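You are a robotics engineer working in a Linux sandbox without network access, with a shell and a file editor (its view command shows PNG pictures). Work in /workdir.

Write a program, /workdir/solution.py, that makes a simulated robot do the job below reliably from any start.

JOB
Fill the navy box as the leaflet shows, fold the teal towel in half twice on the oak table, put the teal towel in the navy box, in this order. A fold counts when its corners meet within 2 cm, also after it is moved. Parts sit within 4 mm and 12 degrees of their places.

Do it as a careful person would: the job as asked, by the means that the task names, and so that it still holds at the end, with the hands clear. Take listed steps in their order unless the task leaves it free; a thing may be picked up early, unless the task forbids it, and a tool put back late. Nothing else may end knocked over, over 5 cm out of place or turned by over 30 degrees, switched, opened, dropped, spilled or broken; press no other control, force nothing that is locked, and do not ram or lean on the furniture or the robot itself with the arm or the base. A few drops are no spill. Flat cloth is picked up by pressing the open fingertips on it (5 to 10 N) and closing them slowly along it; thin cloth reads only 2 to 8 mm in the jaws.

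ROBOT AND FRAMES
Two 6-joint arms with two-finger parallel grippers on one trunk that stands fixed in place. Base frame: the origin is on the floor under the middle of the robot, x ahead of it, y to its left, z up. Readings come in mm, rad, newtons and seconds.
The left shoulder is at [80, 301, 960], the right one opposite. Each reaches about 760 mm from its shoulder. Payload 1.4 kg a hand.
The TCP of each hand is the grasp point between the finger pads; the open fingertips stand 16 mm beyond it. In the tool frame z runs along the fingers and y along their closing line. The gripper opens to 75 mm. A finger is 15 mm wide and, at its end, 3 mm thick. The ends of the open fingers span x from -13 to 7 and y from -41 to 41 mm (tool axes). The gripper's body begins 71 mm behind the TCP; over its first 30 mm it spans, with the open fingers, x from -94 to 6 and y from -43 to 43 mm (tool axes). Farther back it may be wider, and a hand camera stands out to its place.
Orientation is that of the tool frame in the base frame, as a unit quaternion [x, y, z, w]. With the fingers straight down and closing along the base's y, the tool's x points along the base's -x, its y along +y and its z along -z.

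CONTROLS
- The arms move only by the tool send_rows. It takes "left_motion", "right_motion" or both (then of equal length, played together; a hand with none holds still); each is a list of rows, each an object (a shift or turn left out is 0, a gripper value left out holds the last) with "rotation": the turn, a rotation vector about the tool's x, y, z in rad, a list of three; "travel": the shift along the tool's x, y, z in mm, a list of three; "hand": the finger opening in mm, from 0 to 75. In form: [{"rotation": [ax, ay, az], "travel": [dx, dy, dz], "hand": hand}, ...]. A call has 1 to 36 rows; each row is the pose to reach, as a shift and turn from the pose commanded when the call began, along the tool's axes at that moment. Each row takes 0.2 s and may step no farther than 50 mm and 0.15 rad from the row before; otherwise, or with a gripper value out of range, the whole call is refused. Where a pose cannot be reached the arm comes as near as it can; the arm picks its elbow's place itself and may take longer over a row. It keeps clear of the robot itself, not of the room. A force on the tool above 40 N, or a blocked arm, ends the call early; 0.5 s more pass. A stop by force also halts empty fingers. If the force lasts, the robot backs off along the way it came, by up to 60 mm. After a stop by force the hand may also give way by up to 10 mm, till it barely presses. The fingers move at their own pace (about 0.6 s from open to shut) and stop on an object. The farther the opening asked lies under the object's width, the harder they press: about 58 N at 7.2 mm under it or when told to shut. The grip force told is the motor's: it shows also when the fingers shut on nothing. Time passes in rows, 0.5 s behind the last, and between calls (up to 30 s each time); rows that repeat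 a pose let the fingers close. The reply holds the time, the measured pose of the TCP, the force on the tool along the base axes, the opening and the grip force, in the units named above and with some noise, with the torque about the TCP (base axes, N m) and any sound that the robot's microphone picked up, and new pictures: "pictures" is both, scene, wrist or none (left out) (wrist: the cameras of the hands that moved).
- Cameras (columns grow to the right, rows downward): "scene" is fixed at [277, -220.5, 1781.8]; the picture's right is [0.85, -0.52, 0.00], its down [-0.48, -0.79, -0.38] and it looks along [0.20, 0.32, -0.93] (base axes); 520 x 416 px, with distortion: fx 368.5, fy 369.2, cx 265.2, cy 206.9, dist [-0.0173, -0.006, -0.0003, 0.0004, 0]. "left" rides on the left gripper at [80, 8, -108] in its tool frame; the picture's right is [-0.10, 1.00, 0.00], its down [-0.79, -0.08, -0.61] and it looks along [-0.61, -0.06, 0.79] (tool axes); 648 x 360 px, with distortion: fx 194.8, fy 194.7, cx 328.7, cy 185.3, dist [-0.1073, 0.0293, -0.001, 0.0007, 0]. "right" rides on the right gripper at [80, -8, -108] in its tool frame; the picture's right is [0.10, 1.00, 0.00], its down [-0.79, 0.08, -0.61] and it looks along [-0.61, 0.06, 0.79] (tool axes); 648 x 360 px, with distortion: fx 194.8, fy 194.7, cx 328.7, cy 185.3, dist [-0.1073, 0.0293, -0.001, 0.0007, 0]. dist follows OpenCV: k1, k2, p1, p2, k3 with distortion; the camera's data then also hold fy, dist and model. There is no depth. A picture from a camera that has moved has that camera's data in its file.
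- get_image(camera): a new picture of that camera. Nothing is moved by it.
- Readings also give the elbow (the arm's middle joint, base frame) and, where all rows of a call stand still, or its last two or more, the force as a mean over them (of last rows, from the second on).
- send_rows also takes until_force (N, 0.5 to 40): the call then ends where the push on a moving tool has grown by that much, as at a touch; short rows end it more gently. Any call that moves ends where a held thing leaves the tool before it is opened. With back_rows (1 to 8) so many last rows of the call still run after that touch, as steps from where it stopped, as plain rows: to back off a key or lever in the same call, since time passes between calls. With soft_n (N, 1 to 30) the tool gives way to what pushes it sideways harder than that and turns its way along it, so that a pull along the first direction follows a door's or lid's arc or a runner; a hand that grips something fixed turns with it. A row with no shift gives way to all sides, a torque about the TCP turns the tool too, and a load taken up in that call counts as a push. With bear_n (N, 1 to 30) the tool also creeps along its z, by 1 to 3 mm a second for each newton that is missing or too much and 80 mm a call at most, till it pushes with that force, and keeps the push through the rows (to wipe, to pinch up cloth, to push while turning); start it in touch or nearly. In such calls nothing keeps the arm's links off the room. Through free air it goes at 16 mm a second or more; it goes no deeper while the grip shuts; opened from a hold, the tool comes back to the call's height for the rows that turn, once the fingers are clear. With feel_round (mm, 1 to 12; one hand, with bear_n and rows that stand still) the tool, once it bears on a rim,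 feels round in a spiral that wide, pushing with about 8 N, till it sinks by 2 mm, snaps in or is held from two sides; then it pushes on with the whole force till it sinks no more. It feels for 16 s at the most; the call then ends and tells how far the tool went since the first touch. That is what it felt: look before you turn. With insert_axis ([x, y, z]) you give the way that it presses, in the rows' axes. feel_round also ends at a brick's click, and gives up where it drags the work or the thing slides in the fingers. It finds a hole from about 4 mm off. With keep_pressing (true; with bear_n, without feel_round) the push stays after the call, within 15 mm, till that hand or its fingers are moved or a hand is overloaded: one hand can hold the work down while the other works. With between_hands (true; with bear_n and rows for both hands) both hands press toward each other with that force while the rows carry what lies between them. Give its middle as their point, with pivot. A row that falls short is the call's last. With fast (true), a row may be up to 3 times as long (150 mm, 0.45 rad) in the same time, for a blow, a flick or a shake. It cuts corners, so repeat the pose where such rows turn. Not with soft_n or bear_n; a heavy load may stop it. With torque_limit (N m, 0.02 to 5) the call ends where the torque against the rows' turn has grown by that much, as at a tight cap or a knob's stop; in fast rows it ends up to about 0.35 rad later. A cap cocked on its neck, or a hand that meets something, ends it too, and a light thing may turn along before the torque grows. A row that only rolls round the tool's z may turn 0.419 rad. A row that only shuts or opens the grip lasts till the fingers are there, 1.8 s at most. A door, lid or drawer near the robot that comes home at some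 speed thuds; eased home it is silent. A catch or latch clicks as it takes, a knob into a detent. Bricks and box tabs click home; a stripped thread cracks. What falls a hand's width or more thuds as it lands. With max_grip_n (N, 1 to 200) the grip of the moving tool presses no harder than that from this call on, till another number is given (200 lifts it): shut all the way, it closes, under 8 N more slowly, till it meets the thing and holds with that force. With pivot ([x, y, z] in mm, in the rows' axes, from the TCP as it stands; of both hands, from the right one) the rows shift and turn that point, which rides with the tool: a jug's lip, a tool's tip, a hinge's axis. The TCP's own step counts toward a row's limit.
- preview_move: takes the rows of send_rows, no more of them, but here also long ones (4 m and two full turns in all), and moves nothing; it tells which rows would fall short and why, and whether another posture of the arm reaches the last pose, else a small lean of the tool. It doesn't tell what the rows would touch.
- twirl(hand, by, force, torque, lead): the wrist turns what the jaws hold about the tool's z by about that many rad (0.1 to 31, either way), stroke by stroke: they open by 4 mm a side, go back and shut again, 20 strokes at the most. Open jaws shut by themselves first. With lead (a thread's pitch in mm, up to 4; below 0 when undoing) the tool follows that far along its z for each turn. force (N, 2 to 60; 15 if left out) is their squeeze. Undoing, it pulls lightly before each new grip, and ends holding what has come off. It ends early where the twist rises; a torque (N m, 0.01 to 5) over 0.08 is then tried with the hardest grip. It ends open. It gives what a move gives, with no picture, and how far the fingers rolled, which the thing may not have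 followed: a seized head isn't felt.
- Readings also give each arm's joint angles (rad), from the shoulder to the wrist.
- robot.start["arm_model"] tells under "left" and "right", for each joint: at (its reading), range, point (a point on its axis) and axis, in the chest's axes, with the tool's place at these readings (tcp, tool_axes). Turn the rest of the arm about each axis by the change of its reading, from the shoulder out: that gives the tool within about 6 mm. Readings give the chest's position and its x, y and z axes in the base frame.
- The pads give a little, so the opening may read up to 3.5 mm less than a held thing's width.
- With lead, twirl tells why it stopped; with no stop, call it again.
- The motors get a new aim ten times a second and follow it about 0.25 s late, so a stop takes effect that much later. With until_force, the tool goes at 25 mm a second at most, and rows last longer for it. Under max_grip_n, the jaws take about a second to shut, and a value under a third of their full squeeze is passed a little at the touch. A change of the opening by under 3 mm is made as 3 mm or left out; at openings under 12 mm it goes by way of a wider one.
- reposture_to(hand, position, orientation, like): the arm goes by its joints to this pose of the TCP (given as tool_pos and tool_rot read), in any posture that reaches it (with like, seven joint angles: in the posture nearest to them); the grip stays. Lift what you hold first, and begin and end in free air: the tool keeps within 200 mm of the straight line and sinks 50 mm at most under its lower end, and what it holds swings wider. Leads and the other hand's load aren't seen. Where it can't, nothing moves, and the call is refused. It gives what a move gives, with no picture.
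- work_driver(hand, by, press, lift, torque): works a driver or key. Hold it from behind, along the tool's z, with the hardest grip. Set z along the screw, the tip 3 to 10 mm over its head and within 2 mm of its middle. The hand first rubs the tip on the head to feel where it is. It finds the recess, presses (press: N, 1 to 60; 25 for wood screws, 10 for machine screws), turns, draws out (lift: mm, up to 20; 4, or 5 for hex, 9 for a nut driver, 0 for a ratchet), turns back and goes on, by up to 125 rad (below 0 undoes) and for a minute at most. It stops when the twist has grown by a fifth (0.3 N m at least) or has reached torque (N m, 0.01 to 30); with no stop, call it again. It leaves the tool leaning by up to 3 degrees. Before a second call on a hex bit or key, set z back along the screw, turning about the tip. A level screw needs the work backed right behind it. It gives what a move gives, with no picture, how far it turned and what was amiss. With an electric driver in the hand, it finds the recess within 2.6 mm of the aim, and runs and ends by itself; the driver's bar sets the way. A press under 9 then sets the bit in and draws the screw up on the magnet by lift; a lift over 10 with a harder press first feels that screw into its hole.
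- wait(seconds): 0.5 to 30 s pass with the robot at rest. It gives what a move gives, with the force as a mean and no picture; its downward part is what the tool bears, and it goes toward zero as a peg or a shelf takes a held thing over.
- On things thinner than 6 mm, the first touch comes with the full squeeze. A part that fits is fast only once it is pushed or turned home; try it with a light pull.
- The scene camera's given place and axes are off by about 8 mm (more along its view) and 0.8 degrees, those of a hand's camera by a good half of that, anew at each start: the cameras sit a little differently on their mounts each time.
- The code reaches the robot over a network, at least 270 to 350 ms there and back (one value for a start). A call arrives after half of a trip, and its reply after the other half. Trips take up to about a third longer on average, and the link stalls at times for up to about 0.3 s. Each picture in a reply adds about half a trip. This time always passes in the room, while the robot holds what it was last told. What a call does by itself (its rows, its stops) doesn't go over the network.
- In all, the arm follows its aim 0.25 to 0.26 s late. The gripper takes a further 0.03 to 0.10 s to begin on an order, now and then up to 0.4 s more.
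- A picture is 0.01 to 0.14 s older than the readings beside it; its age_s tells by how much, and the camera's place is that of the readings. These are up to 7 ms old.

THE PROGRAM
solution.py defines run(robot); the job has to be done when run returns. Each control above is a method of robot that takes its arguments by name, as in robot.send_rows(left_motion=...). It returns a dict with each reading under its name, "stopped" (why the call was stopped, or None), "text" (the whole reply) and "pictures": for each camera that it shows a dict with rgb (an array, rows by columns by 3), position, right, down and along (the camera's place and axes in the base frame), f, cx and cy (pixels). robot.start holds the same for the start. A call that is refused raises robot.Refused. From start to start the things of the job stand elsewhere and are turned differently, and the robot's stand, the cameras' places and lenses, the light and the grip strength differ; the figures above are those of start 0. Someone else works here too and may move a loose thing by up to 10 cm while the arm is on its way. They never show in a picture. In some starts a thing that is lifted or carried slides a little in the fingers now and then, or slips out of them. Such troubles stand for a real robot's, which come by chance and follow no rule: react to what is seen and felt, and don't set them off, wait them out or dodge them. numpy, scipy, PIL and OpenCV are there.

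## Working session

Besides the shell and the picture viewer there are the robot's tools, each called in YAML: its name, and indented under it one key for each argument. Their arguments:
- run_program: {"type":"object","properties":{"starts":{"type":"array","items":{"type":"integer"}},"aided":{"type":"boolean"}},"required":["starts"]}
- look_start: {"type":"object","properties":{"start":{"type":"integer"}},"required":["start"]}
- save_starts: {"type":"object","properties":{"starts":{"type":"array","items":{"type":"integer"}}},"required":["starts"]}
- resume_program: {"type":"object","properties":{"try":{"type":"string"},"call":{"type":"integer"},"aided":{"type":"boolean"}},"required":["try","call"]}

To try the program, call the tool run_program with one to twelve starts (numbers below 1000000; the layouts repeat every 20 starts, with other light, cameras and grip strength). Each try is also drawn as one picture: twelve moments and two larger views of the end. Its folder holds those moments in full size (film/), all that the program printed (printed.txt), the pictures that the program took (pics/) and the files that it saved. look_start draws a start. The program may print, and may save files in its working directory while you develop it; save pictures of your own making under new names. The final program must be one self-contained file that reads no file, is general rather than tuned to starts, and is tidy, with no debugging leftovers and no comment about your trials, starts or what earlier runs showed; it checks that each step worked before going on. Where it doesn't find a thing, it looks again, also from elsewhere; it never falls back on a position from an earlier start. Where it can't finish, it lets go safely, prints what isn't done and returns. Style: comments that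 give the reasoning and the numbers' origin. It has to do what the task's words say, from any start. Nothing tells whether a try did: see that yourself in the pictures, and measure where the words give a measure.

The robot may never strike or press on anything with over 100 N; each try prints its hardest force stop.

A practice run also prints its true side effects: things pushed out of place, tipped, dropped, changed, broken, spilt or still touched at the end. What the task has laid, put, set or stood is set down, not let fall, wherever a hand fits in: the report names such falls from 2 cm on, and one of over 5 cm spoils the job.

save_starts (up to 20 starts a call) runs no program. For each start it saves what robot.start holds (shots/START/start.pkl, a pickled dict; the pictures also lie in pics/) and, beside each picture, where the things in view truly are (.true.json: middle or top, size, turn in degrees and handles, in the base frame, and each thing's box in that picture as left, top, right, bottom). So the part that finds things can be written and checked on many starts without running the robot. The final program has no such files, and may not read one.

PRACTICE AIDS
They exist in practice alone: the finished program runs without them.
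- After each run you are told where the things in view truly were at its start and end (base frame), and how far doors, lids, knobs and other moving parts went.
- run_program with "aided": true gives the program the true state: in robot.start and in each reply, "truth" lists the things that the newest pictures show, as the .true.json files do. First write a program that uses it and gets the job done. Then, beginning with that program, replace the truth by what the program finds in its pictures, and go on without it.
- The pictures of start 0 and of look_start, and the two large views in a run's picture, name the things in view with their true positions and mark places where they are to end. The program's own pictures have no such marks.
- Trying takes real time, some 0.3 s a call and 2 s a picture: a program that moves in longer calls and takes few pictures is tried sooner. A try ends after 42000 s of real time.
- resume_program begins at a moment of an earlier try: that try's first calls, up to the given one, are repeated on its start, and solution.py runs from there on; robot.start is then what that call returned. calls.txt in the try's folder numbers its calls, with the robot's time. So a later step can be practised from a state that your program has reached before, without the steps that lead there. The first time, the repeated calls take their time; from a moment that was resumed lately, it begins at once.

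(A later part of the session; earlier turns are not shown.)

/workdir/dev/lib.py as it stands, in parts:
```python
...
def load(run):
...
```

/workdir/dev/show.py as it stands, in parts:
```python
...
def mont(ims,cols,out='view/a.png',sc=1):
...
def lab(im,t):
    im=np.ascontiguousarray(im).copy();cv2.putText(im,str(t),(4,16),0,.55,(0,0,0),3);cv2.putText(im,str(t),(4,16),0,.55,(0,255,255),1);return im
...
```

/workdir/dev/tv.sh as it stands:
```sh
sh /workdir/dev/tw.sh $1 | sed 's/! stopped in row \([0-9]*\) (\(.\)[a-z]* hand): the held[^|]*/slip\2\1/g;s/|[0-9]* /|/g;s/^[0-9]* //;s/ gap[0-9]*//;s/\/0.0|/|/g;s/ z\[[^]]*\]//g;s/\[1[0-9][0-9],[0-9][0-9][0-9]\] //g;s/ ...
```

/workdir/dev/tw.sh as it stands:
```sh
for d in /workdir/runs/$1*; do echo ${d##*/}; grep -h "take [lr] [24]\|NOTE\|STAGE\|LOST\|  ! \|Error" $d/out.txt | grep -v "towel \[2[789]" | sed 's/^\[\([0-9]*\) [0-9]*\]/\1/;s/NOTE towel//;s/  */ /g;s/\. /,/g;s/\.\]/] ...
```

run_program:
  starts: [97,117,137,157,177,197,100,120,140,94,114,134]
  aided: true

```text
start 97: the program ran to its end; ended at 309 s after 155 calls; force stops 0; side effects: none; picture: runs/087_start97/film.png
truly, at the start (base frame, mm): white gift ball middle [366.0, 292.0, 761.0], turned -100.0 degrees; yellow gift ball middle [589.0, 487.0, 761.0], turned 61.0 degrees; pink gift ball middle [456.0, 527.0, 761.0], turned -142.0 degrees; orange golf tee middle [443.0, 314.0, 781.0], turned -85.0 degrees; orange golf tee middle [478.0, 318.0, 781.0], turned -85.0 degrees; orange golf tee middle [514.0, 321.0, 781.0], turned -85.0 degrees; orange golf tee middle [550.0, 324.0, 781.0], turned -85.0 degrees; silver pitch repairer middle [597.0, 327.0, 782.0], turned -85.0 degrees; red ball marker middle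 [647.0, 331.0, 766.0], turned -85.0 degrees; teal towel middle [576.0, 66.0, 743.0], its own corners [[437.0, 267.0, 743.0], [428.0, -114.0, 743.0], [706.0, -130.0, 743.0], [715.0, 251.0, 745.0]], 100% lying open; oak table top [690.0, 50.0, 740.0], turned -90.0 degrees; navy box top [611.0, -285.0, 746.0], turned -90.0 degrees; navy box middle [550.0, -285.0, 757.0], turned -90.0 degrees; wooden stock block middle [545.0, 360.0, 751.0], turned -85.0 degrees
truly, at the end (base frame, mm): white gift ball middle [366.0, 292.0, 761.0], turned -100.0 degrees; yellow gift ball middle [630.0, 483.0, 773.0], turned -10.0 degrees; pink gift ball middle [470.0, 467.0, 773.0], turned -109.0 degrees; orange golf tee middle [447.0, 393.0, 781.0], turned -84.0 degrees; orange golf tee middle [483.0, 400.0, 781.0], turned -81.0 degrees; orange golf tee middle [518.0, 403.0, 781.0], turned -85.0 degrees; orange golf tee middle [554.0, 407.0, 781.0], turned -84.0 degrees; silver pitch repairer middle [600.0, 410.0, 782.0], turned -84.0 degrees; red ball marker middle [651.0, 414.0, 766.0], turned -84.0 degrees; teal towel middle [609.0, -296.0, 759.0], its own corners [[546.0, -209.0, 755.0], [535.0, -210.0, 759.0], [530.0, -214.0, 769.0], [549.0, -216.0, 749.0]], 28% lying open; oak table top [690.0, 50.0, 740.0], turned -90.0 degrees; navy box top [611.0, -285.0, 746.0], turned -90.0 degrees; navy box middle [550.0, -285.0, 757.0], turned -90.0 degrees; wooden stock block middle [548.0, 443.0, 751.0], turned -84.0 degrees

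start 117: the program ran to its end; ended at 300 s after 156 calls; force stops 0; side effects: none; picture: runs/087_start117/film.png
truly, at the start (base frame, mm): white gift ball middle [366.0, 292.0, 761.0], turned -100.0 degrees; yellow gift ball middle [589.0, 487.0, 761.0], turned 61.0 degrees; pink gift ball middle [456.0, 527.0, 761.0], turned -142.0 degrees; orange golf tee middle [443.0, 314.0, 781.0], turned -85.0 degrees; orange golf tee middle [478.0, 318.0, 781.0], turned -85.0 degrees; orange golf tee middle [514.0, 321.0, 781.0], turned -85.0 degrees; orange golf tee middle [550.0, 324.0, 781.0], turned -85.0 degrees; silver pitch repairer middle [597.0, 327.0, 782.0], turned -85.0 degrees; red ball marker middle [647.0, 331.0, 766.0], turned -85.0 degrees; teal towel middle [576.0, 66.0, 743.0], its own corners [[437.0, 267.0, 743.0], [428.0, -114.0, 743.0], [706.0, -130.0, 743.0], [715.0, 251.0, 745.0]], 100% lying open; oak table top [690.0, 50.0, 740.0], turned -90.0 degrees; navy box top [611.0, -285.0, 746.0], turned -90.0 degrees; wooden stock block middle [545.0, 360.0, 751.0], turned -85.0 degrees; navy box middle [550.0, -285.0, 757.0], turned -90.0 degrees
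truly, at the end (base frame, mm): white gift ball middle [366.0, 292.0, 761.0], turned -100.0 degrees; yellow gift ball middle [630.0, 488.0, 773.0], turned 3.0 degrees; pink gift ball middle [471.0, 472.0, 773.0], turned -107.0 degrees; orange golf tee middle [447.0, 401.0, 781.0], turned -81.0 degrees; orange golf tee middle [484.0, 402.0, 781.0], turned -85.0 degrees; orange golf tee middle [519.0, 409.0, 781.0], turned -80.0 degrees; orange golf tee middle [554.0, 411.0, 781.0], turned -85.0 degrees; silver pitch repairer middle [600.0, 415.0, 782.0], turned -84.0 degrees; red ball marker middle [651.0, 418.0, 766.0], turned -84.0 degrees; teal towel middle [620.0, -300.0, 759.0], its own corners [[561.0, -213.0, 754.0], [545.0, -212.0, 761.0], [547.0, -206.0, 769.0], [563.0, -219.0, 749.0]], 29% lying open; oak table top [690.0, 50.0, 740.0], turned -90.0 degrees; navy box top [611.0, -285.0, 746.0], turned -90.0 degrees; navy box middle [550.0, -285.0, 757.0], turned -90.0 degrees; wooden stock block middle [549.0, 447.0, 751.0], turned -85.0 degrees

start 137: the program ran to its end; ended at 313 s after 156 calls; force stops 0; side effects: none; picture: runs/087_start137/film.png
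truly, at the start (base frame, mm): white gift ball middle [366.0, 292.0, 761.0], turned -100.0 degrees; yellow gift ball middle [589.0, 487.0, 761.0], turned 61.0 degrees; pink gift ball middle [456.0, 527.0, 761.0], turned -142.0 degrees; orange golf tee middle [443.0, 314.0, 781.0], turned -85.0 degrees; orange golf tee middle [478.0, 318.0, 781.0], turned -85.0 degrees; orange golf tee middle [514.0, 321.0, 781.0], turned -85.0 degrees; orange golf tee middle [550.0, 324.0, 781.0], turned -85.0 degrees; silver pitch repairer middle [597.0, 327.0, 782.0], turned -85.0 degrees; red ball marker middle [647.0, 331.0, 766.0], turned -85.0 degrees; teal towel middle [576.0, 66.0, 743.0], its own corners [[437.0, 267.0, 743.0], [428.0, -114.0, 743.0], [706.0, -130.0, 743.0], [715.0, 251.0, 745.0]], 100% lying open; oak table top [690.0, 50.0, 740.0], turned -90.0 degrees; navy box top [611.0, -285.0, 746.0], turned -90.0 degrees; navy box middle [550.0, -285.0, 757.0], turned -90.0 degrees; wooden stock block middle [545.0, 360.0, 751.0], turned -85.0 degrees
truly, at the end (base frame, mm): white gift ball middle [366.0, 292.0, 761.0], turned -100.0 degrees; yellow gift ball middle [641.0, 487.0, 773.0], turned -3.0 degrees; pink gift ball middle [481.0, 492.0, 773.0], turned -115.0 degrees; orange golf tee middle [449.0, 425.0, 781.0], turned -82.0 degrees; orange golf tee middle [484.0, 420.0, 781.0], turned -92.0 degrees; orange golf tee middle [520.0, 423.0, 781.0], turned -92.0 degrees; orange golf tee middle [556.0, 422.0, 781.0], turned -93.0 degrees; silver pitch repairer middle [603.0, 418.0, 782.0], turned -92.0 degrees; red ball marker middle [654.0, 418.0, 766.0], turned -91.0 degrees; teal towel middle [600.0, -288.0, 759.0], its own corners [[514.0, -216.0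, 758.0], [513.0, -223.0, 768.0], [511.0, -227.0, 773.0], [520.0, -221.0, 749.0]], 27% lying open; oak table top [690.0, 50.0, 740.0], turned -90.0 degrees; navy box top [611.0, -285.0, 746.0], turned -90.0 degrees; navy box middle [550.0, -285.0, 757.0], turned -90.0 degrees; wooden stock block middle [555.0, 457.0, 751.0], turned -92.0 degrees

start 157: the program ran to its end; ended at 302 s after 155 calls; force stops 0; side effects: none; picture: runs/087_start157/film.png
truly, at the start (base frame, mm): white gift ball middle [366.0, 292.0, 761.0], turned -100.0 degrees; yellow gift ball middle [589.0, 487.0, 761.0], turned 61.0 degrees; pink gift ball middle [456.0, 527.0, 761.0], turned -142.0 degrees; orange golf tee middle [443.0, 314.0, 781.0], turned -85.0 degrees; orange golf tee middle [478.0, 318.0, 781.0], turned -85.0 degrees; orange golf tee middle [514.0, 321.0, 781.0], turned -85.0 degrees; orange golf tee middle [550.0, 324.0, 781.0], turned -85.0 degrees; silver pitch repairer middle [597.0, 327.0, 782.0], turned -85.0 degrees; red ball marker middle [647.0, 331.0, 766.0], turned -85.0 degrees; teal towel middle [576.0, 66.0, 743.0], its own corners [[437.0, 267.0, 743.0], [428.0, -114.0, 743.0], [706.0, -130.0, 743.0], [715.0, 251.0, 745.0]], 100% lying open; oak table top [690.0, 50.0, 740.0], turned -90.0 degrees; navy box top [611.0, -285.0, 746.0], turned -90.0 degrees; navy box middle [550.0, -285.0, 757.0], turned -90.0 degrees; wooden stock block middle [545.0, 360.0, 751.0], turned -85.0 degrees
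truly, at the end (base frame, mm): white gift ball middle [366.0, 292.0, 761.0], turned -95.0 degrees; yellow gift ball middle [628.0, 482.0, 773.0], turned 3.0 degrees; pink gift ball middle [469.0, 469.0, 773.0], turned -111.0 degrees; orange golf tee middle [443.0, 398.0, 781.0], turned -85.0 degrees; orange golf tee middle [479.0, 401.0, 781.0], turned -85.0 degrees; orange golf tee middle [515.0, 404.0, 781.0], turned -85.0 degrees; orange golf tee middle [551.0, 407.0, 781.0], turned -85.0 degrees; silver pitch repairer middle [597.0, 409.0, 782.0], turned -85.0 degrees; red ball marker middle [649.0, 414.0, 766.0], turned -85.0 degrees; teal towel middle [614.0, -293.0, 760.0], its own corners [[554.0, -200.0, 755.0], [554.0, -201.0, 767.0], [548.0, -204.0, 771.0], [555.0, -211.0, 749.0]], 27% lying open; oak table top [690.0, 50.0, 740.0], turned -90.0 degrees; navy box top [611.0, -285.0, 746.0], turned -90.0 degrees; navy box middle [550.0, -285.0, 757.0], turned -90.0 degrees; wooden stock block middle [546.0, 443.0, 751.0], turned -85.0 degrees

start 177: the program ran to its end; ended at 304 s after 156 calls; force stops 0; side effects: none; picture: runs/087_start177/film.png
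truly, at the start (base frame, mm): white gift ball middle [366.0, 292.0, 761.0], turned -100.0 degrees; yellow gift ball middle [589.0, 487.0, 761.0], turned 61.0 degrees; pink gift ball middle [456.0, 527.0, 761.0], turned -142.0 degrees; orange golf tee middle [443.0, 314.0, 781.0], turned -85.0 degrees; orange golf tee middle [478.0, 318.0, 781.0], turned -85.0 degrees; orange golf tee middle [514.0, 321.0, 781.0], turned -85.0 degrees; orange golf tee middle [550.0, 324.0, 781.0], turned -85.0 degrees; silver pitch repairer middle [597.0, 327.0, 782.0], turned -85.0 degrees; red ball marker middle [647.0, 331.0, 766.0], turned -85.0 degrees; teal towel middle [576.0, 66.0, 743.0], its own corners [[437.0, 267.0, 743.0], [428.0, -114.0, 743.0], [706.0, -130.0, 743.0], [715.0, 251.0, 745.0]], 100% lying open; oak table top [690.0, 50.0, 740.0], turned -90.0 degrees; navy box top [611.0, -285.0, 746.0], turned -90.0 degrees; navy box middle [550.0, -285.0, 757.0], turned -90.0 degrees; wooden stock block middle [545.0, 360.0, 751.0], turned -85.0 degrees
truly, at the end (base frame, mm): white gift ball middle [366.0, 292.0, 761.0], turned -100.0 degrees; yellow gift ball middle [632.0, 479.0, 773.0], turned -2.0 degrees; pink gift ball middle [472.0, 481.0, 773.0], turned -115.0 degrees; orange golf tee middle [441.0, 410.0, 781.0], turned -90.0 degrees; orange golf tee middle [477.0, 411.0, 781.0], turned -87.0 degrees; orange golf tee middle [513.0, 412.0, 781.0], turned -92.0 degrees; orange golf tee middle [549.0, 411.0, 781.0], turned -91.0 degrees; silver pitch repairer middle [591.0, 410.0, 782.0], turned -91.0 degrees; red ball marker middle [645.0, 408.0, 766.0], turned -90.0 degrees; teal towel middle [621.0, -295.0, 759.0], its own corners [[568.0, -199.0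, 754.0], [557.0, -200.0, 765.0], [560.0, -199.0, 772.0], [567.0, -210.0, 749.0]], 27% lying open; oak table top [690.0, 50.0, 740.0], turned -90.0 degrees; navy box top [611.0, -285.0, 746.0], turned -90.0 degrees; navy box middle [550.0, -285.0, 757.0], turned -90.0 degrees; wooden stock block middle [546.0, 448.0, 751.0], turned -91.0 degrees

start 197: the program ran to its end; ended at 317 s after 156 calls; force stops 0; side effects: none; picture: runs/087_start197/film.png
truly, at the start (base frame, mm): white gift ball middle [366.0, 292.0, 761.0], turned -100.0 degrees; yellow gift ball middle [589.0, 487.0, 761.0], turned 61.0 degrees; pink gift ball middle [456.0, 527.0, 761.0], turned -142.0 degrees; orange golf tee middle [443.0, 314.0, 781.0], turned -85.0 degrees; orange golf tee middle [478.0, 318.0, 781.0], turned -85.0 degrees; orange golf tee middle [514.0, 321.0, 781.0], turned -85.0 degrees; orange golf tee middle [550.0, 324.0, 781.0], turned -85.0 degrees; silver pitch repairer middle [597.0, 327.0, 782.0], turned -85.0 degrees; red ball marker middle [647.0, 331.0, 766.0], turned -85.0 degrees; teal towel middle [576.0, 66.0, 743.0], its own corners [[437.0, 267.0, 743.0], [428.0, -114.0, 743.0], [706.0, -130.0, 743.0], [715.0, 251.0, 745.0]], 100% lying open; oak table top [690.0, 50.0, 740.0], turned -90.0 degrees; navy box top [611.0, -285.0, 746.0], turned -90.0 degrees; navy box middle [550.0, -285.0, 757.0], turned -90.0 degrees; wooden stock block middle [545.0, 360.0, 751.0], turned -85.0 degrees
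truly, at the end (base frame, mm): white gift ball middle [366.0, 292.0, 761.0], turned -100.0 degrees; yellow gift ball middle [635.0, 481.0, 773.0], turned -6.0 degrees; pink gift ball middle [475.0, 493.0, 773.0], turned -119.0 degrees; orange golf tee middle [440.0, 427.0, 781.0], turned -79.0 degrees; orange golf tee middle [476.0, 421.0, 781.0], turned -93.0 degrees; orange golf tee middle [512.0, 418.0, 781.0], turned -93.0 degrees; orange golf tee middle [548.0, 416.0, 781.0], turned -99.0 degrees; silver pitch repairer middle [591.0, 414.0, 782.0], turned -94.0 degrees; red ball marker middle [645.0, 409.0, 766.0], turned -94.0 degrees; teal towel middle [608.0, -294.0, 759.0], its own corners [[530.0, -206.0, 752.0], [527.0, -222.0, 765.0], [530.0, -218.0, 772.0], [538.0, -219.0, 749.0]], 27% lying open; oak table top [690.0, 50.0, 740.0], turned -90.0 degrees; navy box top [611.0, -285.0, 746.0], turned -90.0 degrees; navy box middle [550.0, -285.0, 757.0], turned -90.0 degrees; wooden stock block middle [548.0, 455.0, 751.0], turned -94.0 degrees

start 100: the program ran to its end; ended at 310 s after 153 calls; force stops 0; side effects: none; picture: runs/087_start100/film.png
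truly, at the start (base frame, mm): white gift ball middle [735.0, 385.0, 761.0], turned 12.0 degrees; yellow gift ball middle [394.0, 487.0, 761.0], turned -163.0 degrees; pink gift ball middle [489.0, 522.0, 761.0], turned -95.0 degrees; orange golf tee middle [384.0, 335.0, 781.0], turned -91.0 degrees; orange golf tee middle [419.0, 336.0, 781.0], turned -91.0 degrees; orange golf tee middle [455.0, 335.0, 781.0], turned -91.0 degrees; orange golf tee middle [491.0, 335.0, 781.0], turned -91.0 degrees; silver pitch repairer middle [539.0, 333.0, 782.0], turned -91.0 degrees; red ball marker middle [589.0, 333.0, 766.0], turned -91.0 degrees; teal towel middle [502.0, 53.0, 743.0], its own corners [[360.0, 252.0, 743.0], [357.0, -129.0, 743.0], [635.0, -141.0, 743.0], [638.0, 240.0, 745.0]], 100% lying open; oak table top [690.0, 50.0, 740.0], turned -90.0 degrees; navy box top [611.0, -285.0, 746.0], turned -90.0 degrees; wooden stock block middle [491.0, 372.0, 751.0], turned -91.0 degrees; navy box middle [550.0, -285.0, 757.0], turned -90.0 degrees
truly, at the end (base frame, mm): white gift ball middle [735.0, 385.0, 761.0], turned 12.0 degrees; yellow gift ball middle [579.0, 466.0, 773.0], turned -149.0 degrees; pink gift ball middle [419.0, 471.0, 773.0], turned -92.0 degrees; orange golf tee middle [386.0, 400.0, 781.0], turned -91.0 degrees; orange golf tee middle [422.0, 402.0, 781.0], turned -91.0 degrees; orange golf tee middle [458.0, 398.0, 781.0], turned -91.0 degrees; orange golf tee middle [494.0, 397.0, 781.0], turned -91.0 degrees; silver pitch repairer middle [541.0, 397.0, 782.0], turned -92.0 degrees; red ball marker middle [590.0, 394.0, 766.0], turned -92.0 degrees; teal towel middle [623.0, -300.0, 760.0], its own corners [[573.0, -206.0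, 755.0], [568.0, -206.0, 766.0], [562.0, -204.0, 772.0], [572.0, -213.0, 749.0]], 27% lying open; oak table top [690.0, 50.0, 740.0], turned -90.0 degrees; navy box top [611.0, -285.0, 746.0], turned -90.0 degrees; navy box middle [550.0, -285.0, 757.0], turned -90.0 degrees; wooden stock block middle [493.0, 436.0, 751.0], turned -92.0 degrees

start 120: the program ran to its end; ended at 292 s after 152 calls; force stops 0; side effects: none; picture: runs/087_start120/film.png
truly, at the start (base frame, mm): white gift ball middle [735.0, 385.0, 761.0], turned 12.0 degrees; yellow gift ball middle [394.0, 487.0, 761.0], turned -163.0 degrees; pink gift ball middle [489.0, 522.0, 761.0], turned -95.0 degrees; orange golf tee middle [384.0, 335.0, 781.0], turned -91.0 degrees; orange golf tee middle [419.0, 336.0, 781.0], turned -91.0 degrees; orange golf tee middle [455.0, 335.0, 781.0], turned -91.0 degrees; orange golf tee middle [491.0, 335.0, 781.0], turned -91.0 degrees; silver pitch repairer middle [539.0, 333.0, 782.0], turned -91.0 degrees; red ball marker middle [589.0, 333.0, 766.0], turned -91.0 degrees; teal towel middle [502.0, 53.0, 743.0], its own corners [[360.0, 252.0, 743.0], [357.0, -129.0, 743.0], [635.0, -141.0, 743.0], [638.0, 240.0, 745.0]], 100% lying open; oak table top [690.0, 50.0, 740.0], turned -90.0 degrees; navy box top [611.0, -285.0, 746.0], turned -90.0 degrees; wooden stock block middle [491.0, 372.0, 751.0], turned -91.0 degrees; navy box middle [550.0, -285.0, 757.0], turned -90.0 degrees
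truly, at the end (base frame, mm): white gift ball middle [735.0, 385.0, 761.0], turned 12.0 degrees; yellow gift ball middle [582.0, 469.0, 773.0], turned -158.0 degrees; pink gift ball middle [423.0, 493.0, 773.0], turned -83.0 degrees; orange golf tee middle [383.0, 427.0, 781.0], turned -97.0 degrees; orange golf tee middle [419.0, 425.0, 781.0], turned -98.0 degrees; orange golf tee middle [454.0, 416.0, 781.0], turned -98.0 degrees; orange golf tee middle [490.0, 411.0, 781.0], turned -97.0 degrees; silver pitch repairer middle [536.0, 406.0, 782.0], turned -99.0 degrees; red ball marker middle [587.0, 397.0, 766.0], turned -99.0 degrees; teal towel middle [603.0, -286.0, 759.0], its own corners [[517.0, -208.0, 750.0], [515.0, -219.0, 766.0], [519.0, -221.0, 772.0], [524.0, -221.0, 749.0]], 27% lying open; oak table top [690.0, 50.0, 740.0], turned -90.0 degrees; navy box top [611.0, -285.0, 746.0], turned -90.0 degrees; navy box middle [550.0, -285.0, 757.0], turned -90.0 degrees; wooden stock block middle [493.0, 450.0, 751.0], turned -99.0 degrees

start 140: the program ran to its end; ended at 299 s after 157 calls; force stops 0; side effects: none; picture: runs/087_start140/film.png
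truly, at the start (base frame, mm): white gift ball middle [735.0, 386.0, 761.0], turned 12.0 degrees; yellow gift ball middle [394.0, 487.0, 761.0], turned -163.0 degrees; pink gift ball middle [488.0, 522.0, 761.0], turned -95.0 degrees; orange golf tee middle [384.0, 335.0, 781.0], turned -91.0 degrees; orange golf tee middle [419.0, 336.0, 781.0], turned -91.0 degrees; orange golf tee middle [455.0, 336.0, 781.0], turned -91.0 degrees; orange golf tee middle [491.0, 335.0, 781.0], turned -91.0 degrees; silver pitch repairer middle [539.0, 334.0, 782.0], turned -91.0 degrees; red ball marker middle [589.0, 333.0, 766.0], turned -91.0 degrees; teal towel middle [502.0, 53.0, 743.0], its own corners [[360.0, 252.0, 743.0], [357.0, -128.0, 743.0], [635.0, -141.0, 743.0], [638.0, 240.0, 745.0]], 100% lying open; oak table top [690.0, 50.0, 740.0], turned -90.0 degrees; navy box top [611.0, -285.0, 746.0], turned -90.0 degrees; wooden stock block middle [490.0, 372.0, 751.0], turned -91.0 degrees; navy box middle [550.0, -285.0, 757.0], turned -90.0 degrees
truly, at the end (base frame, mm): white gift ball middle [735.0, 386.0, 761.0], turned 12.0 degrees; yellow gift ball middle [578.0, 468.0, 773.0], turned -148.0 degrees; pink gift ball middle [418.0, 472.0, 773.0], turned -77.0 degrees; orange golf tee middle [386.0, 405.0, 781.0], turned -90.0 degrees; orange golf tee middle [421.0, 404.0, 781.0], turned -90.0 degrees; orange golf tee middle [457.0, 403.0, 781.0], turned -91.0 degrees; orange golf tee middle [493.0, 402.0, 781.0], turned -91.0 degrees; silver pitch repairer middle [539.0, 399.0, 782.0], turned -91.0 degrees; red ball marker middle [592.0, 397.0, 766.0], turned -91.0 degrees; teal towel middle [614.0, -294.0, 758.0], its own corners [[569.0, -209.0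, 754.0], [542.0, -195.0, 753.0], [536.0, -201.0, 756.0], [569.0, -211.0, 749.0]], 30% lying open; oak table top [690.0, 50.0, 740.0], turned -90.0 degrees; navy box top [611.0, -285.0, 746.0], turned -90.0 degrees; navy box middle [550.0, -285.0, 757.0], turned -90.0 degrees; wooden stock block middle [492.0, 438.0, 751.0], turned -91.0 degrees

start 94: the program ran to its end; ended at 265 s after 127 calls; force stops 0; side effects: none; picture: runs/087_start94/film.png
truly, at the start (base frame, mm): white gift ball middle [672.0, 378.0, 761.0], turned -27.0 degrees; yellow gift ball middle [424.0, 549.0, 761.0], turned -74.0 degrees; pink gift ball middle [599.0, 331.0, 761.0], turned 121.0 degrees; orange golf tee middle [319.0, 345.0, 781.0], turned -90.0 degrees; orange golf tee middle [354.0, 346.0, 781.0], turned -90.0 degrees; orange golf tee middle [390.0, 346.0, 781.0], turned -90.0 degrees; orange golf tee middle [426.0, 346.0, 781.0], turned -90.0 degrees; silver pitch repairer middle [474.0, 345.0, 782.0], turned -90.0 degrees; red ball marker middle [524.0, 345.0, 766.0], turned -90.0 degrees; teal towel middle [508.0, 72.0, 743.0], its own corners [[360.0, 267.0, 743.0], [368.0, -114.0, 743.0], [647.0, -118.0, 743.0], [638.0, 263.0, 745.0]], 100% lying open; oak table top [590.0, 50.0, 740.0], turned -90.0 degrees; navy box top [511.0, -285.0, 746.0], turned -90.0 degrees; wooden stock block middle [425.0, 382.0, 751.0], turned -90.0 degrees; navy box middle [450.0, -285.0, 757.0], turned -90.0 degrees
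truly, at the end (base frame, mm): white gift ball middle [672.0, 378.0, 761.0], turned -27.0 degrees; yellow gift ball middle [424.0, 549.0, 761.0], turned -74.0 degrees; pink gift ball middle [599.0, 331.0, 761.0], turned 121.0 degrees; orange golf tee middle [318.0, 401.0, 781.0], turned -92.0 degrees; orange golf tee middle [354.0, 404.0, 781.0], turned -89.0 degrees; orange golf tee middle [390.0, 403.0, 781.0], turned -90.0 degrees; orange golf tee middle [426.0, 400.0, 781.0], turned -90.0 degrees; silver pitch repairer middle [473.0, 402.0, 782.0], turned -90.0 degrees; red ball marker middle [525.0, 400.0, 766.0], turned -90.0 degrees; teal towel middle [507.0, -291.0, 759.0], its own corners [[420.0, -216.0, 754.0], [426.0, -217.0, 767.0], [429.0, -218.0, 772.0], [428.0, -219.0, 749.0]], 26% lying open; oak table top [590.0, 50.0, 740.0], turned -90.0 degrees; navy box top [511.0, -285.0, 746.0], turned -90.0 degrees; navy box middle [450.0, -285.0, 757.0], turned -90.0 degrees; wooden stock block middle [426.0, 439.0, 751.0], turned -90.0 degrees

start 114: the program ran to its end; ended at 254 s after 129 calls; force stops 0; side effects: none; picture: runs/087_start114/film.png
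truly, at the start (base frame, mm): white gift ball middle [672.0, 378.0, 761.0], turned -27.0 degrees; yellow gift ball middle [424.0, 549.0, 761.0], turned -74.0 degrees; pink gift ball middle [599.0, 331.0, 761.0], turned 121.0 degrees; orange golf tee middle [319.0, 345.0, 781.0], turned -90.0 degrees; orange golf tee middle [354.0, 346.0, 781.0], turned -90.0 degrees; orange golf tee middle [390.0, 346.0, 781.0], turned -90.0 degrees; orange golf tee middle [426.0, 346.0, 781.0], turned -90.0 degrees; silver pitch repairer middle [474.0, 345.0, 782.0], turned -90.0 degrees; red ball marker middle [524.0, 345.0, 766.0], turned -90.0 degrees; teal towel middle [508.0, 72.0, 743.0], its own corners [[360.0, 267.0, 743.0], [368.0, -114.0, 743.0], [647.0, -118.0, 743.0], [638.0, 263.0, 745.0]], 100% lying open; oak table top [590.0, 50.0, 740.0], turned -90.0 degrees; navy box top [511.0, -285.0, 746.0], turned -90.0 degrees; wooden stock block middle [425.0, 382.0, 751.0], turned -90.0 degrees; navy box middle [450.0, -285.0, 757.0], turned -90.0 degrees
truly, at the end (base frame, mm): white gift ball middle [672.0, 378.0, 761.0], turned -27.0 degrees; yellow gift ball middle [424.0, 549.0, 761.0], turned -74.0 degrees; pink gift ball middle [599.0, 331.0, 761.0], turned 121.0 degrees; orange golf tee middle [318.0, 401.0, 781.0], turned -88.0 degrees; orange golf tee middle [353.0, 401.0, 781.0], turned -97.0 degrees; orange golf tee middle [390.0, 397.0, 781.0], turned -89.0 degrees; orange golf tee middle [426.0, 400.0, 781.0], turned -92.0 degrees; silver pitch repairer middle [473.0, 398.0, 782.0], turned -90.0 degrees; red ball marker middle [527.0, 398.0, 766.0], turned -91.0 degrees; teal towel middle [516.0, -284.0, 758.0], its own corners [[453.0, -186.0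, 754.0], [456.0, -187.0, 765.0], [456.0, -198.0, 771.0], [451.0, -198.0, 749.0]], 26% lying open; oak table top [590.0, 50.0, 740.0], turned -90.0 degrees; navy box top [511.0, -285.0, 746.0], turned -90.0 degrees; navy box middle [450.0, -285.0, 757.0], turned -90.0 degrees; wooden stock block middle [426.0, 436.0, 751.0], turned -91.0 degrees

start 134: the program ran to its end; ended at 271 s after 129 calls; force stops 0; side effects: none; picture: runs/087_start134/film.png
truly, at the start (base frame, mm): white gift ball middle [672.0, 378.0, 761.0], turned -27.0 degrees; yellow gift ball middle [424.0, 549.0, 761.0], turned -74.0 degrees; pink gift ball middle [599.0, 331.0, 761.0], turned 121.0 degrees; orange golf tee middle [319.0, 345.0, 781.0], turned -90.0 degrees; orange golf tee middle [354.0, 346.0, 781.0], turned -90.0 degrees; orange golf tee middle [390.0, 346.0, 781.0], turned -90.0 degrees; orange golf tee middle [426.0, 346.0, 781.0], turned -90.0 degrees; silver pitch repairer middle [474.0, 345.0, 782.0], turned -90.0 degrees; red ball marker middle [524.0, 345.0, 766.0], turned -90.0 degrees; teal towel middle [508.0, 72.0, 743.0], its own corners [[360.0, 267.0, 743.0], [368.0, -114.0, 743.0], [647.0, -118.0, 743.0], [638.0, 263.0, 745.0]], 100% lying open; oak table top [590.0, 50.0, 740.0], turned -90.0 degrees; navy box top [511.0, -285.0, 746.0], turned -90.0 degrees; wooden stock block middle [425.0, 382.0, 751.0], turned -90.0 degrees; navy box middle [450.0, -285.0, 757.0], turned -90.0 degrees
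truly, at the end (base frame, mm): white gift ball middle [672.0, 378.0, 761.0], turned -27.0 degrees; yellow gift ball middle [424.0, 549.0, 761.0], turned -74.0 degrees; pink gift ball middle [599.0, 331.0, 761.0], turned 121.0 degrees; orange golf tee middle [317.0, 398.0, 781.0], turned -91.0 degrees; orange golf tee middle [352.0, 401.0, 781.0], turned -93.0 degrees; orange golf tee middle [388.0, 401.0, 781.0], turned -91.0 degrees; orange golf tee middle [424.0, 401.0, 781.0], turned -90.0 degrees; silver pitch repairer middle [472.0, 400.0, 782.0], turned -89.0 degrees; red ball marker middle [526.0, 398.0, 766.0], turned -90.0 degrees; teal towel middle [507.0, -289.0, 759.0], its own corners [[420.0, -213.0, 755.0], [427.0, -214.0, 767.0], [431.0, -216.0, 772.0], [427.0, -218.0, 749.0]], 27% lying open; oak table top [590.0, 50.0, 740.0], turned -90.0 degrees; navy box top [511.0, -285.0, 746.0], turned -90.0 degrees; navy box middle [450.0, -285.0, 757.0], turned -90.0 degrees; wooden stock block middle [425.0, 437.0, 751.0], turned -90.0 degrees
```

```bash
cd /workdir && sh dev/tv.sh 087
```

```text
087_100	L[ 0,10] R[-4,14]|l 2 [44,47] [48,34] op 6.1 0.65|[-1,10][4,4][7,2] ** 11|r 4 [84,40] [91,50] op 8.5 0.50|[1,7][-4,7][-10,9] ** 13|
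087_114	L[ 1,11] R[-7,14]|l 2 [46,48] [50,40] op 5.8 0.25|[1,11][6,10][13,5] ** 14|r 4 [82,43] [92,54] op 8.8 0.20|[2,12][5,11][5,0] ** 12|
087_117	L[ 0,10] R[-7,13]|l 2 [43,46] [48,37] op 5.9 0.60|[0,10][-3,9][1,7] ** 10|r 4 [85,43] [93,50] op 8.2 0.55|[-2,6][-18,7][-16,13] ** 21|
087_120	L[-1,7] R[-8,16]|l 2 [44,48] [47,37] op 7.0 0.45|[-2,10][1,3][8,0] ** 14|r 4 [55,41] [65,46] op 9.8 0.45|[-7,13][-9,2][-5,0] ** 15|
087_134	L[-1,12] R[-8,16]|l 2 [42,50] [48,41] op 5.8 0.20|[0,12][10,8][16,5] ** 17|r 4 [53,42] [58,50] op 10.3 0.20|[-7,5][0,4][4,2] ** 11|
087_137	L[-1,8] R[-3,14]|l 2 [46,48] [49,35] op 6.7 0.40|[0,10][4,4][8,0] ** 13|r 4 [54,43] [62,52] op 9.1 0.60|[-6,5][-7,-2][-9,-6] ** 11|
087_140	L[ 1,10] R[-6,13]|l 2 [45,47] [51,35] op 5.8 0.65|[1,7][-2,16][6,6] ** 16|r 4 [70,42] [76,53] op 7.7 0.40|[0,2][-27,16][-33,10] ** 34|
087_157	L[0,9] R[-6,13]|l 2 [45,47] [47,36] op 7.1 0.60|[0,10][6,5][12,4] ** 13|r 4 [69,42] [77,48] op 8.8 0.45|[-1,11][-1,10][-7,7] ** 11|
087_177	L[1,9] R[-5,13]|l 2 [44,47] [47,36] op 7.2 0.55|[1,9][-3,2][2,1] ** 9|r 4 [85,41] [98,50] op 8.3 0.55|[1,11][-10,10][-7,11] ** 14|
087_197	L[-5,7] R[-3,13]|l 2 [45,47] [48,35] op 7.0 0.45|[-4,9][-3,-2][1,-4] ** 14|r 4 [54,43] [64,55] op 8.2 0.60|[-8,13][-11,-3][-8,1] ** 16|
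087_94	L[-3,10] R[-5,13]|l 2 [44,50] [47,39] op 7.3 0.20|[-2,10][9,6][14,3] ** 17|r 4 [70,42] [74,49] op 8.8 0.20|[-8,3][-2,2][1,1] ** 9|
087_97	L[ 0,10] R[-6,12]|l 2 [44,46] [46,36] op 8.1 0.65|[-1,10][-3,6][1,2] ** 10|r 4 [71,43] [82,52] op 8.5 0.45|[-3,7][-14,6][-19,2] ** 19|
```

```bash
cd /workdir && cat dev/lib.py | head -50 && cat > dev/stack.py <<'E'
"""python3 dev/stack.py run_start ... : the stack as the right hand sights it before lifting"""
from lib import *
ims=[]
for a in sys.argv[1:]:
    r,s=a.split('_');d=f'{r}_start{s}'
    n2=int([l for l in open(f'/workdir/runs/{d}/out.txt') if 'STAGE 1' in l][-1][1:].split()[0])
    for n,name,kw,rr in load(d):
        if n>n2 and 'right' in rr['pictures']:
            im=rr['pictures']['right']['rgb'][...,::-1][10:210,200:540]
            ims.append(lab(cv2.resize(im,None,fx=1.25,fy=1.25,interpolation=cv2.INTER_CUBIC),a));break
mont(ims,3)
E
cd dev && python3 stack.py 087_140 087_117 087_97 087_157 087_100 087_177 087_137 087_197 087_120 087_94 087_114 085_72
```

```text
import glob,pickle,sys,json
for _f in sorted(glob.glob('/workdir/src/*.py')): exec(compile(open(_f).read(),_f,'exec'))
from show import mont,lab,scat
np.set_printoptions(precision=2,suppress=True,linewidth=170)
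def load(run):
    import os
    f=open(glob.glob(f'/workdir/runs/{run}*/log.pkl' if '_' not in run else f'/workdir/runs/{run}/log.pkl')[0],'rb');L=[]
    while True:
        try: n,name,kw,r=pickle.load(f)
        except EOFError: return L
        for v in r['pictures'].values(): v['rgb']=cv2.imdecode(v['rgb'],1)
        if name=='get_image': r={**L[-1][3],**r}
        L.append((n,name,kw,r))
def mk(r,h):
    v=View(h,r['pictures'][h])
    if h!='scene':
        v.joints=joints_of(h,r[h+'_joint angles']);v.read=forward(h,v.joints)[0];v.opening=r[h+'_gripper_width']
    return v
def old(run):
    return pickle.load(open(f'/workdir/runs/{run}/log.pkl','rb'))
def top(v,pose,z,xr,yr,sc=3):
    xs=np.arange(xr[0],xr[1],1/sc);ys=np.arange(yr[1],yr[0],-1/sc)
    P=np.stack(np.broadcast_arrays(xs[None,:],ys[:,None],z),-1)
    return np.clip(v.colours(v.project(pose@P)),0,255).astype(np.uint8)[...,::-1].copy()
def shot(s):
    st=pickle.load(open(f'/workdir/shots/{s}/start.pkl','rb'));T={}
    for c in('left','right','scene'):
        for t in json.load(open(f'/workdir/shots/{s}/pics/000_{c}.true.json'))['things']:
            if 'centre' in t: T[t['name']]=t
    return st,T
class _U(pickle.Unpickler):
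    def persistent_load(self,k): return None if k in('robot','none') else globals()[k[2:]]
def ck(run,tag): return _U(open(glob.glob(f'/workdir/runs/{run}*/ck_{tag}.pkl' if '_' not in run else f'/workdir/runs/{run}/ck_{tag}.pkl')[0],'rb')).load()[1]
def vw(L,n,survey,h=None):
    r=[x for x in L if x[0]>=n and x[1]=='get_image'][0][3];h=h or list(r['pictures'])[0]
    return survey.place(mk(r,h))
def draw(v,pts,crop,sc=6,cols=((0,255,255),(255,0,255),(255,255,0),(0,0,255))):
    im=cv2.resize(np.clip(v.rgb,0,255).astype(np.uint8)[crop[1]:crop[3],crop[0]:crop[2],::-1],None,fx=sc,fy=sc,interpolation=cv2.INTER_CUBIC)
    for P,c in zip(pts,cols):
        for p in np.atleast_2d(P): cv2.circle(im,tuple(int(x) for x in (p-crop[:2]+0.5)*sc),1,c,-1)
    return im
def aims(L,h):
    """per send_rows call of this arm: n, list of aim joints per row, reading joints"""
    aim=forward(h,joints_of(h,L[0][3][h+'_joint angles']))[0];out=[]
    for n,name,kw,r in L[1:]:
        q=joints_of(h,r[h+'_joint angles'])
        if name=='send_rows' and h+'_motion' in kw:
            ps=[aim@Pose(x['travel'],turn(x['rotation'])) for x in kw[h+'_motion']]
            out.append((n,[inverse(h,aim)]+[inverse(h,p) for p in ps],q,r));aim=ps[-1]
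        if name=='reposture_to' and kw['hand']==h: aim=Pose(kw['position'],Rotation.from_quat(kw['orientation']).as_matrix())
```

View /workdir/view/a.png

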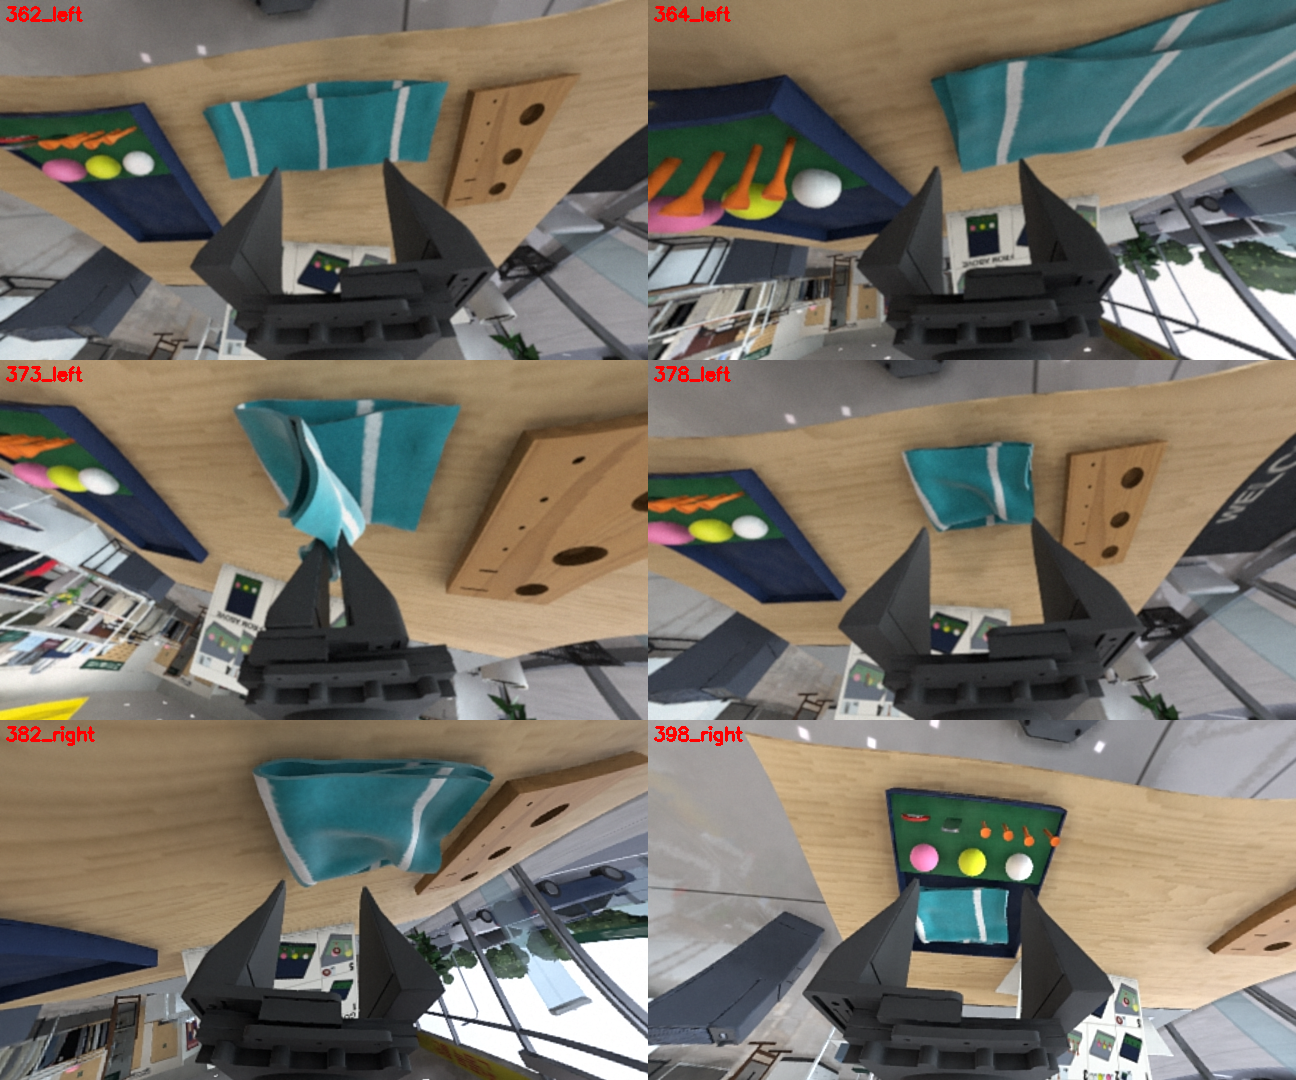

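```bash
cd /workdir && cat dev/show.py | head -20; ls -lt view | head -4
```

```text
import pickle,cv2,numpy as np,sys
def mont(ims,cols,out='view/a.png',sc=1):
    ims=[cv2.resize(i,None,fx=sc,fy=sc,interpolation=cv2.INTER_CUBIC) if sc!=1 else i for i in ims]
    H=max(i.shape[0] for i in ims);W=max(i.shape[1] for i in ims)
    rows=(len(ims)+cols-1)//cols
    o=np.zeros((rows*H,cols*W,3),np.uint8)
    for k,i in enumerate(ims):
        if i.ndim==2: i=np.dstack([i]*3)
        o[k//cols*H:k//cols*H+i.shape[0],k%cols*W:k%cols*W+i.shape[1]]=i
    cv2.imwrite(out,o)
def lab(im,t):
    im=np.ascontiguousarray(im).copy();cv2.putText(im,str(t),(4,16),0,.55,(0,0,0),3);cv2.putText(im,str(t),(4,16),0,.55,(0,255,255),1);return im
def scat(sets,xr,yr,W=330,H=240,title=''):
    im=np.full((H,W,3),255,np.uint8)
    X=lambda x:int((x-xr[0])/(xr[1]-xr[0])*(W-1));Y=lambda y:int((yr[1]-y)/(yr[1]-yr[0])*(H-1))
    for x in np.arange(np.ceil(xr[0]/xr[2])*xr[2],xr[1],xr[2]): cv2.line(im,(X(x),0),(X(x),H),(120,)*3 if abs(x)<1e-9 else (220,)*3)
    for y in np.arange(np.ceil(yr[0]/yr[2])*yr[2],yr[1],yr[2]): cv2.line(im,(0,Y(y)),(W,Y(y)),(120,)*3 if abs(y)<1e-9 else (220,)*3)
    for (xs,ys),c in zip(sets,[(255,0,0),(0,0,255),(0,160,0),(0,0,0),(200,0,200),(0,150,200)]*5):
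        for x,y in zip(xs,ys): cv2.circle(im,(X(x),Y(y)),2,c,-1)
    cv2.putText(im,title,(4,14),0,.45,(0,0,0));cv2.rectangle(im,(0,0),(W-1,H-1),(0,0,0))
total 9412
-rw-r--r-- 1 agent agent 2026490 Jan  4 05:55 a.png
-rw-r--r-- 1 agent agent  921018 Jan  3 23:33 b.png
-rw-r--r-- 1 agent agent  643387 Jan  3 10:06 m18.png
```

```bash
cd /workdir && python3 dev/stack.py 087_140 087_117 087_97 087_157 087_100 087_177 087_137 087_197 087_120 087_94 087_114 085_72
```

```text
(no output)
```

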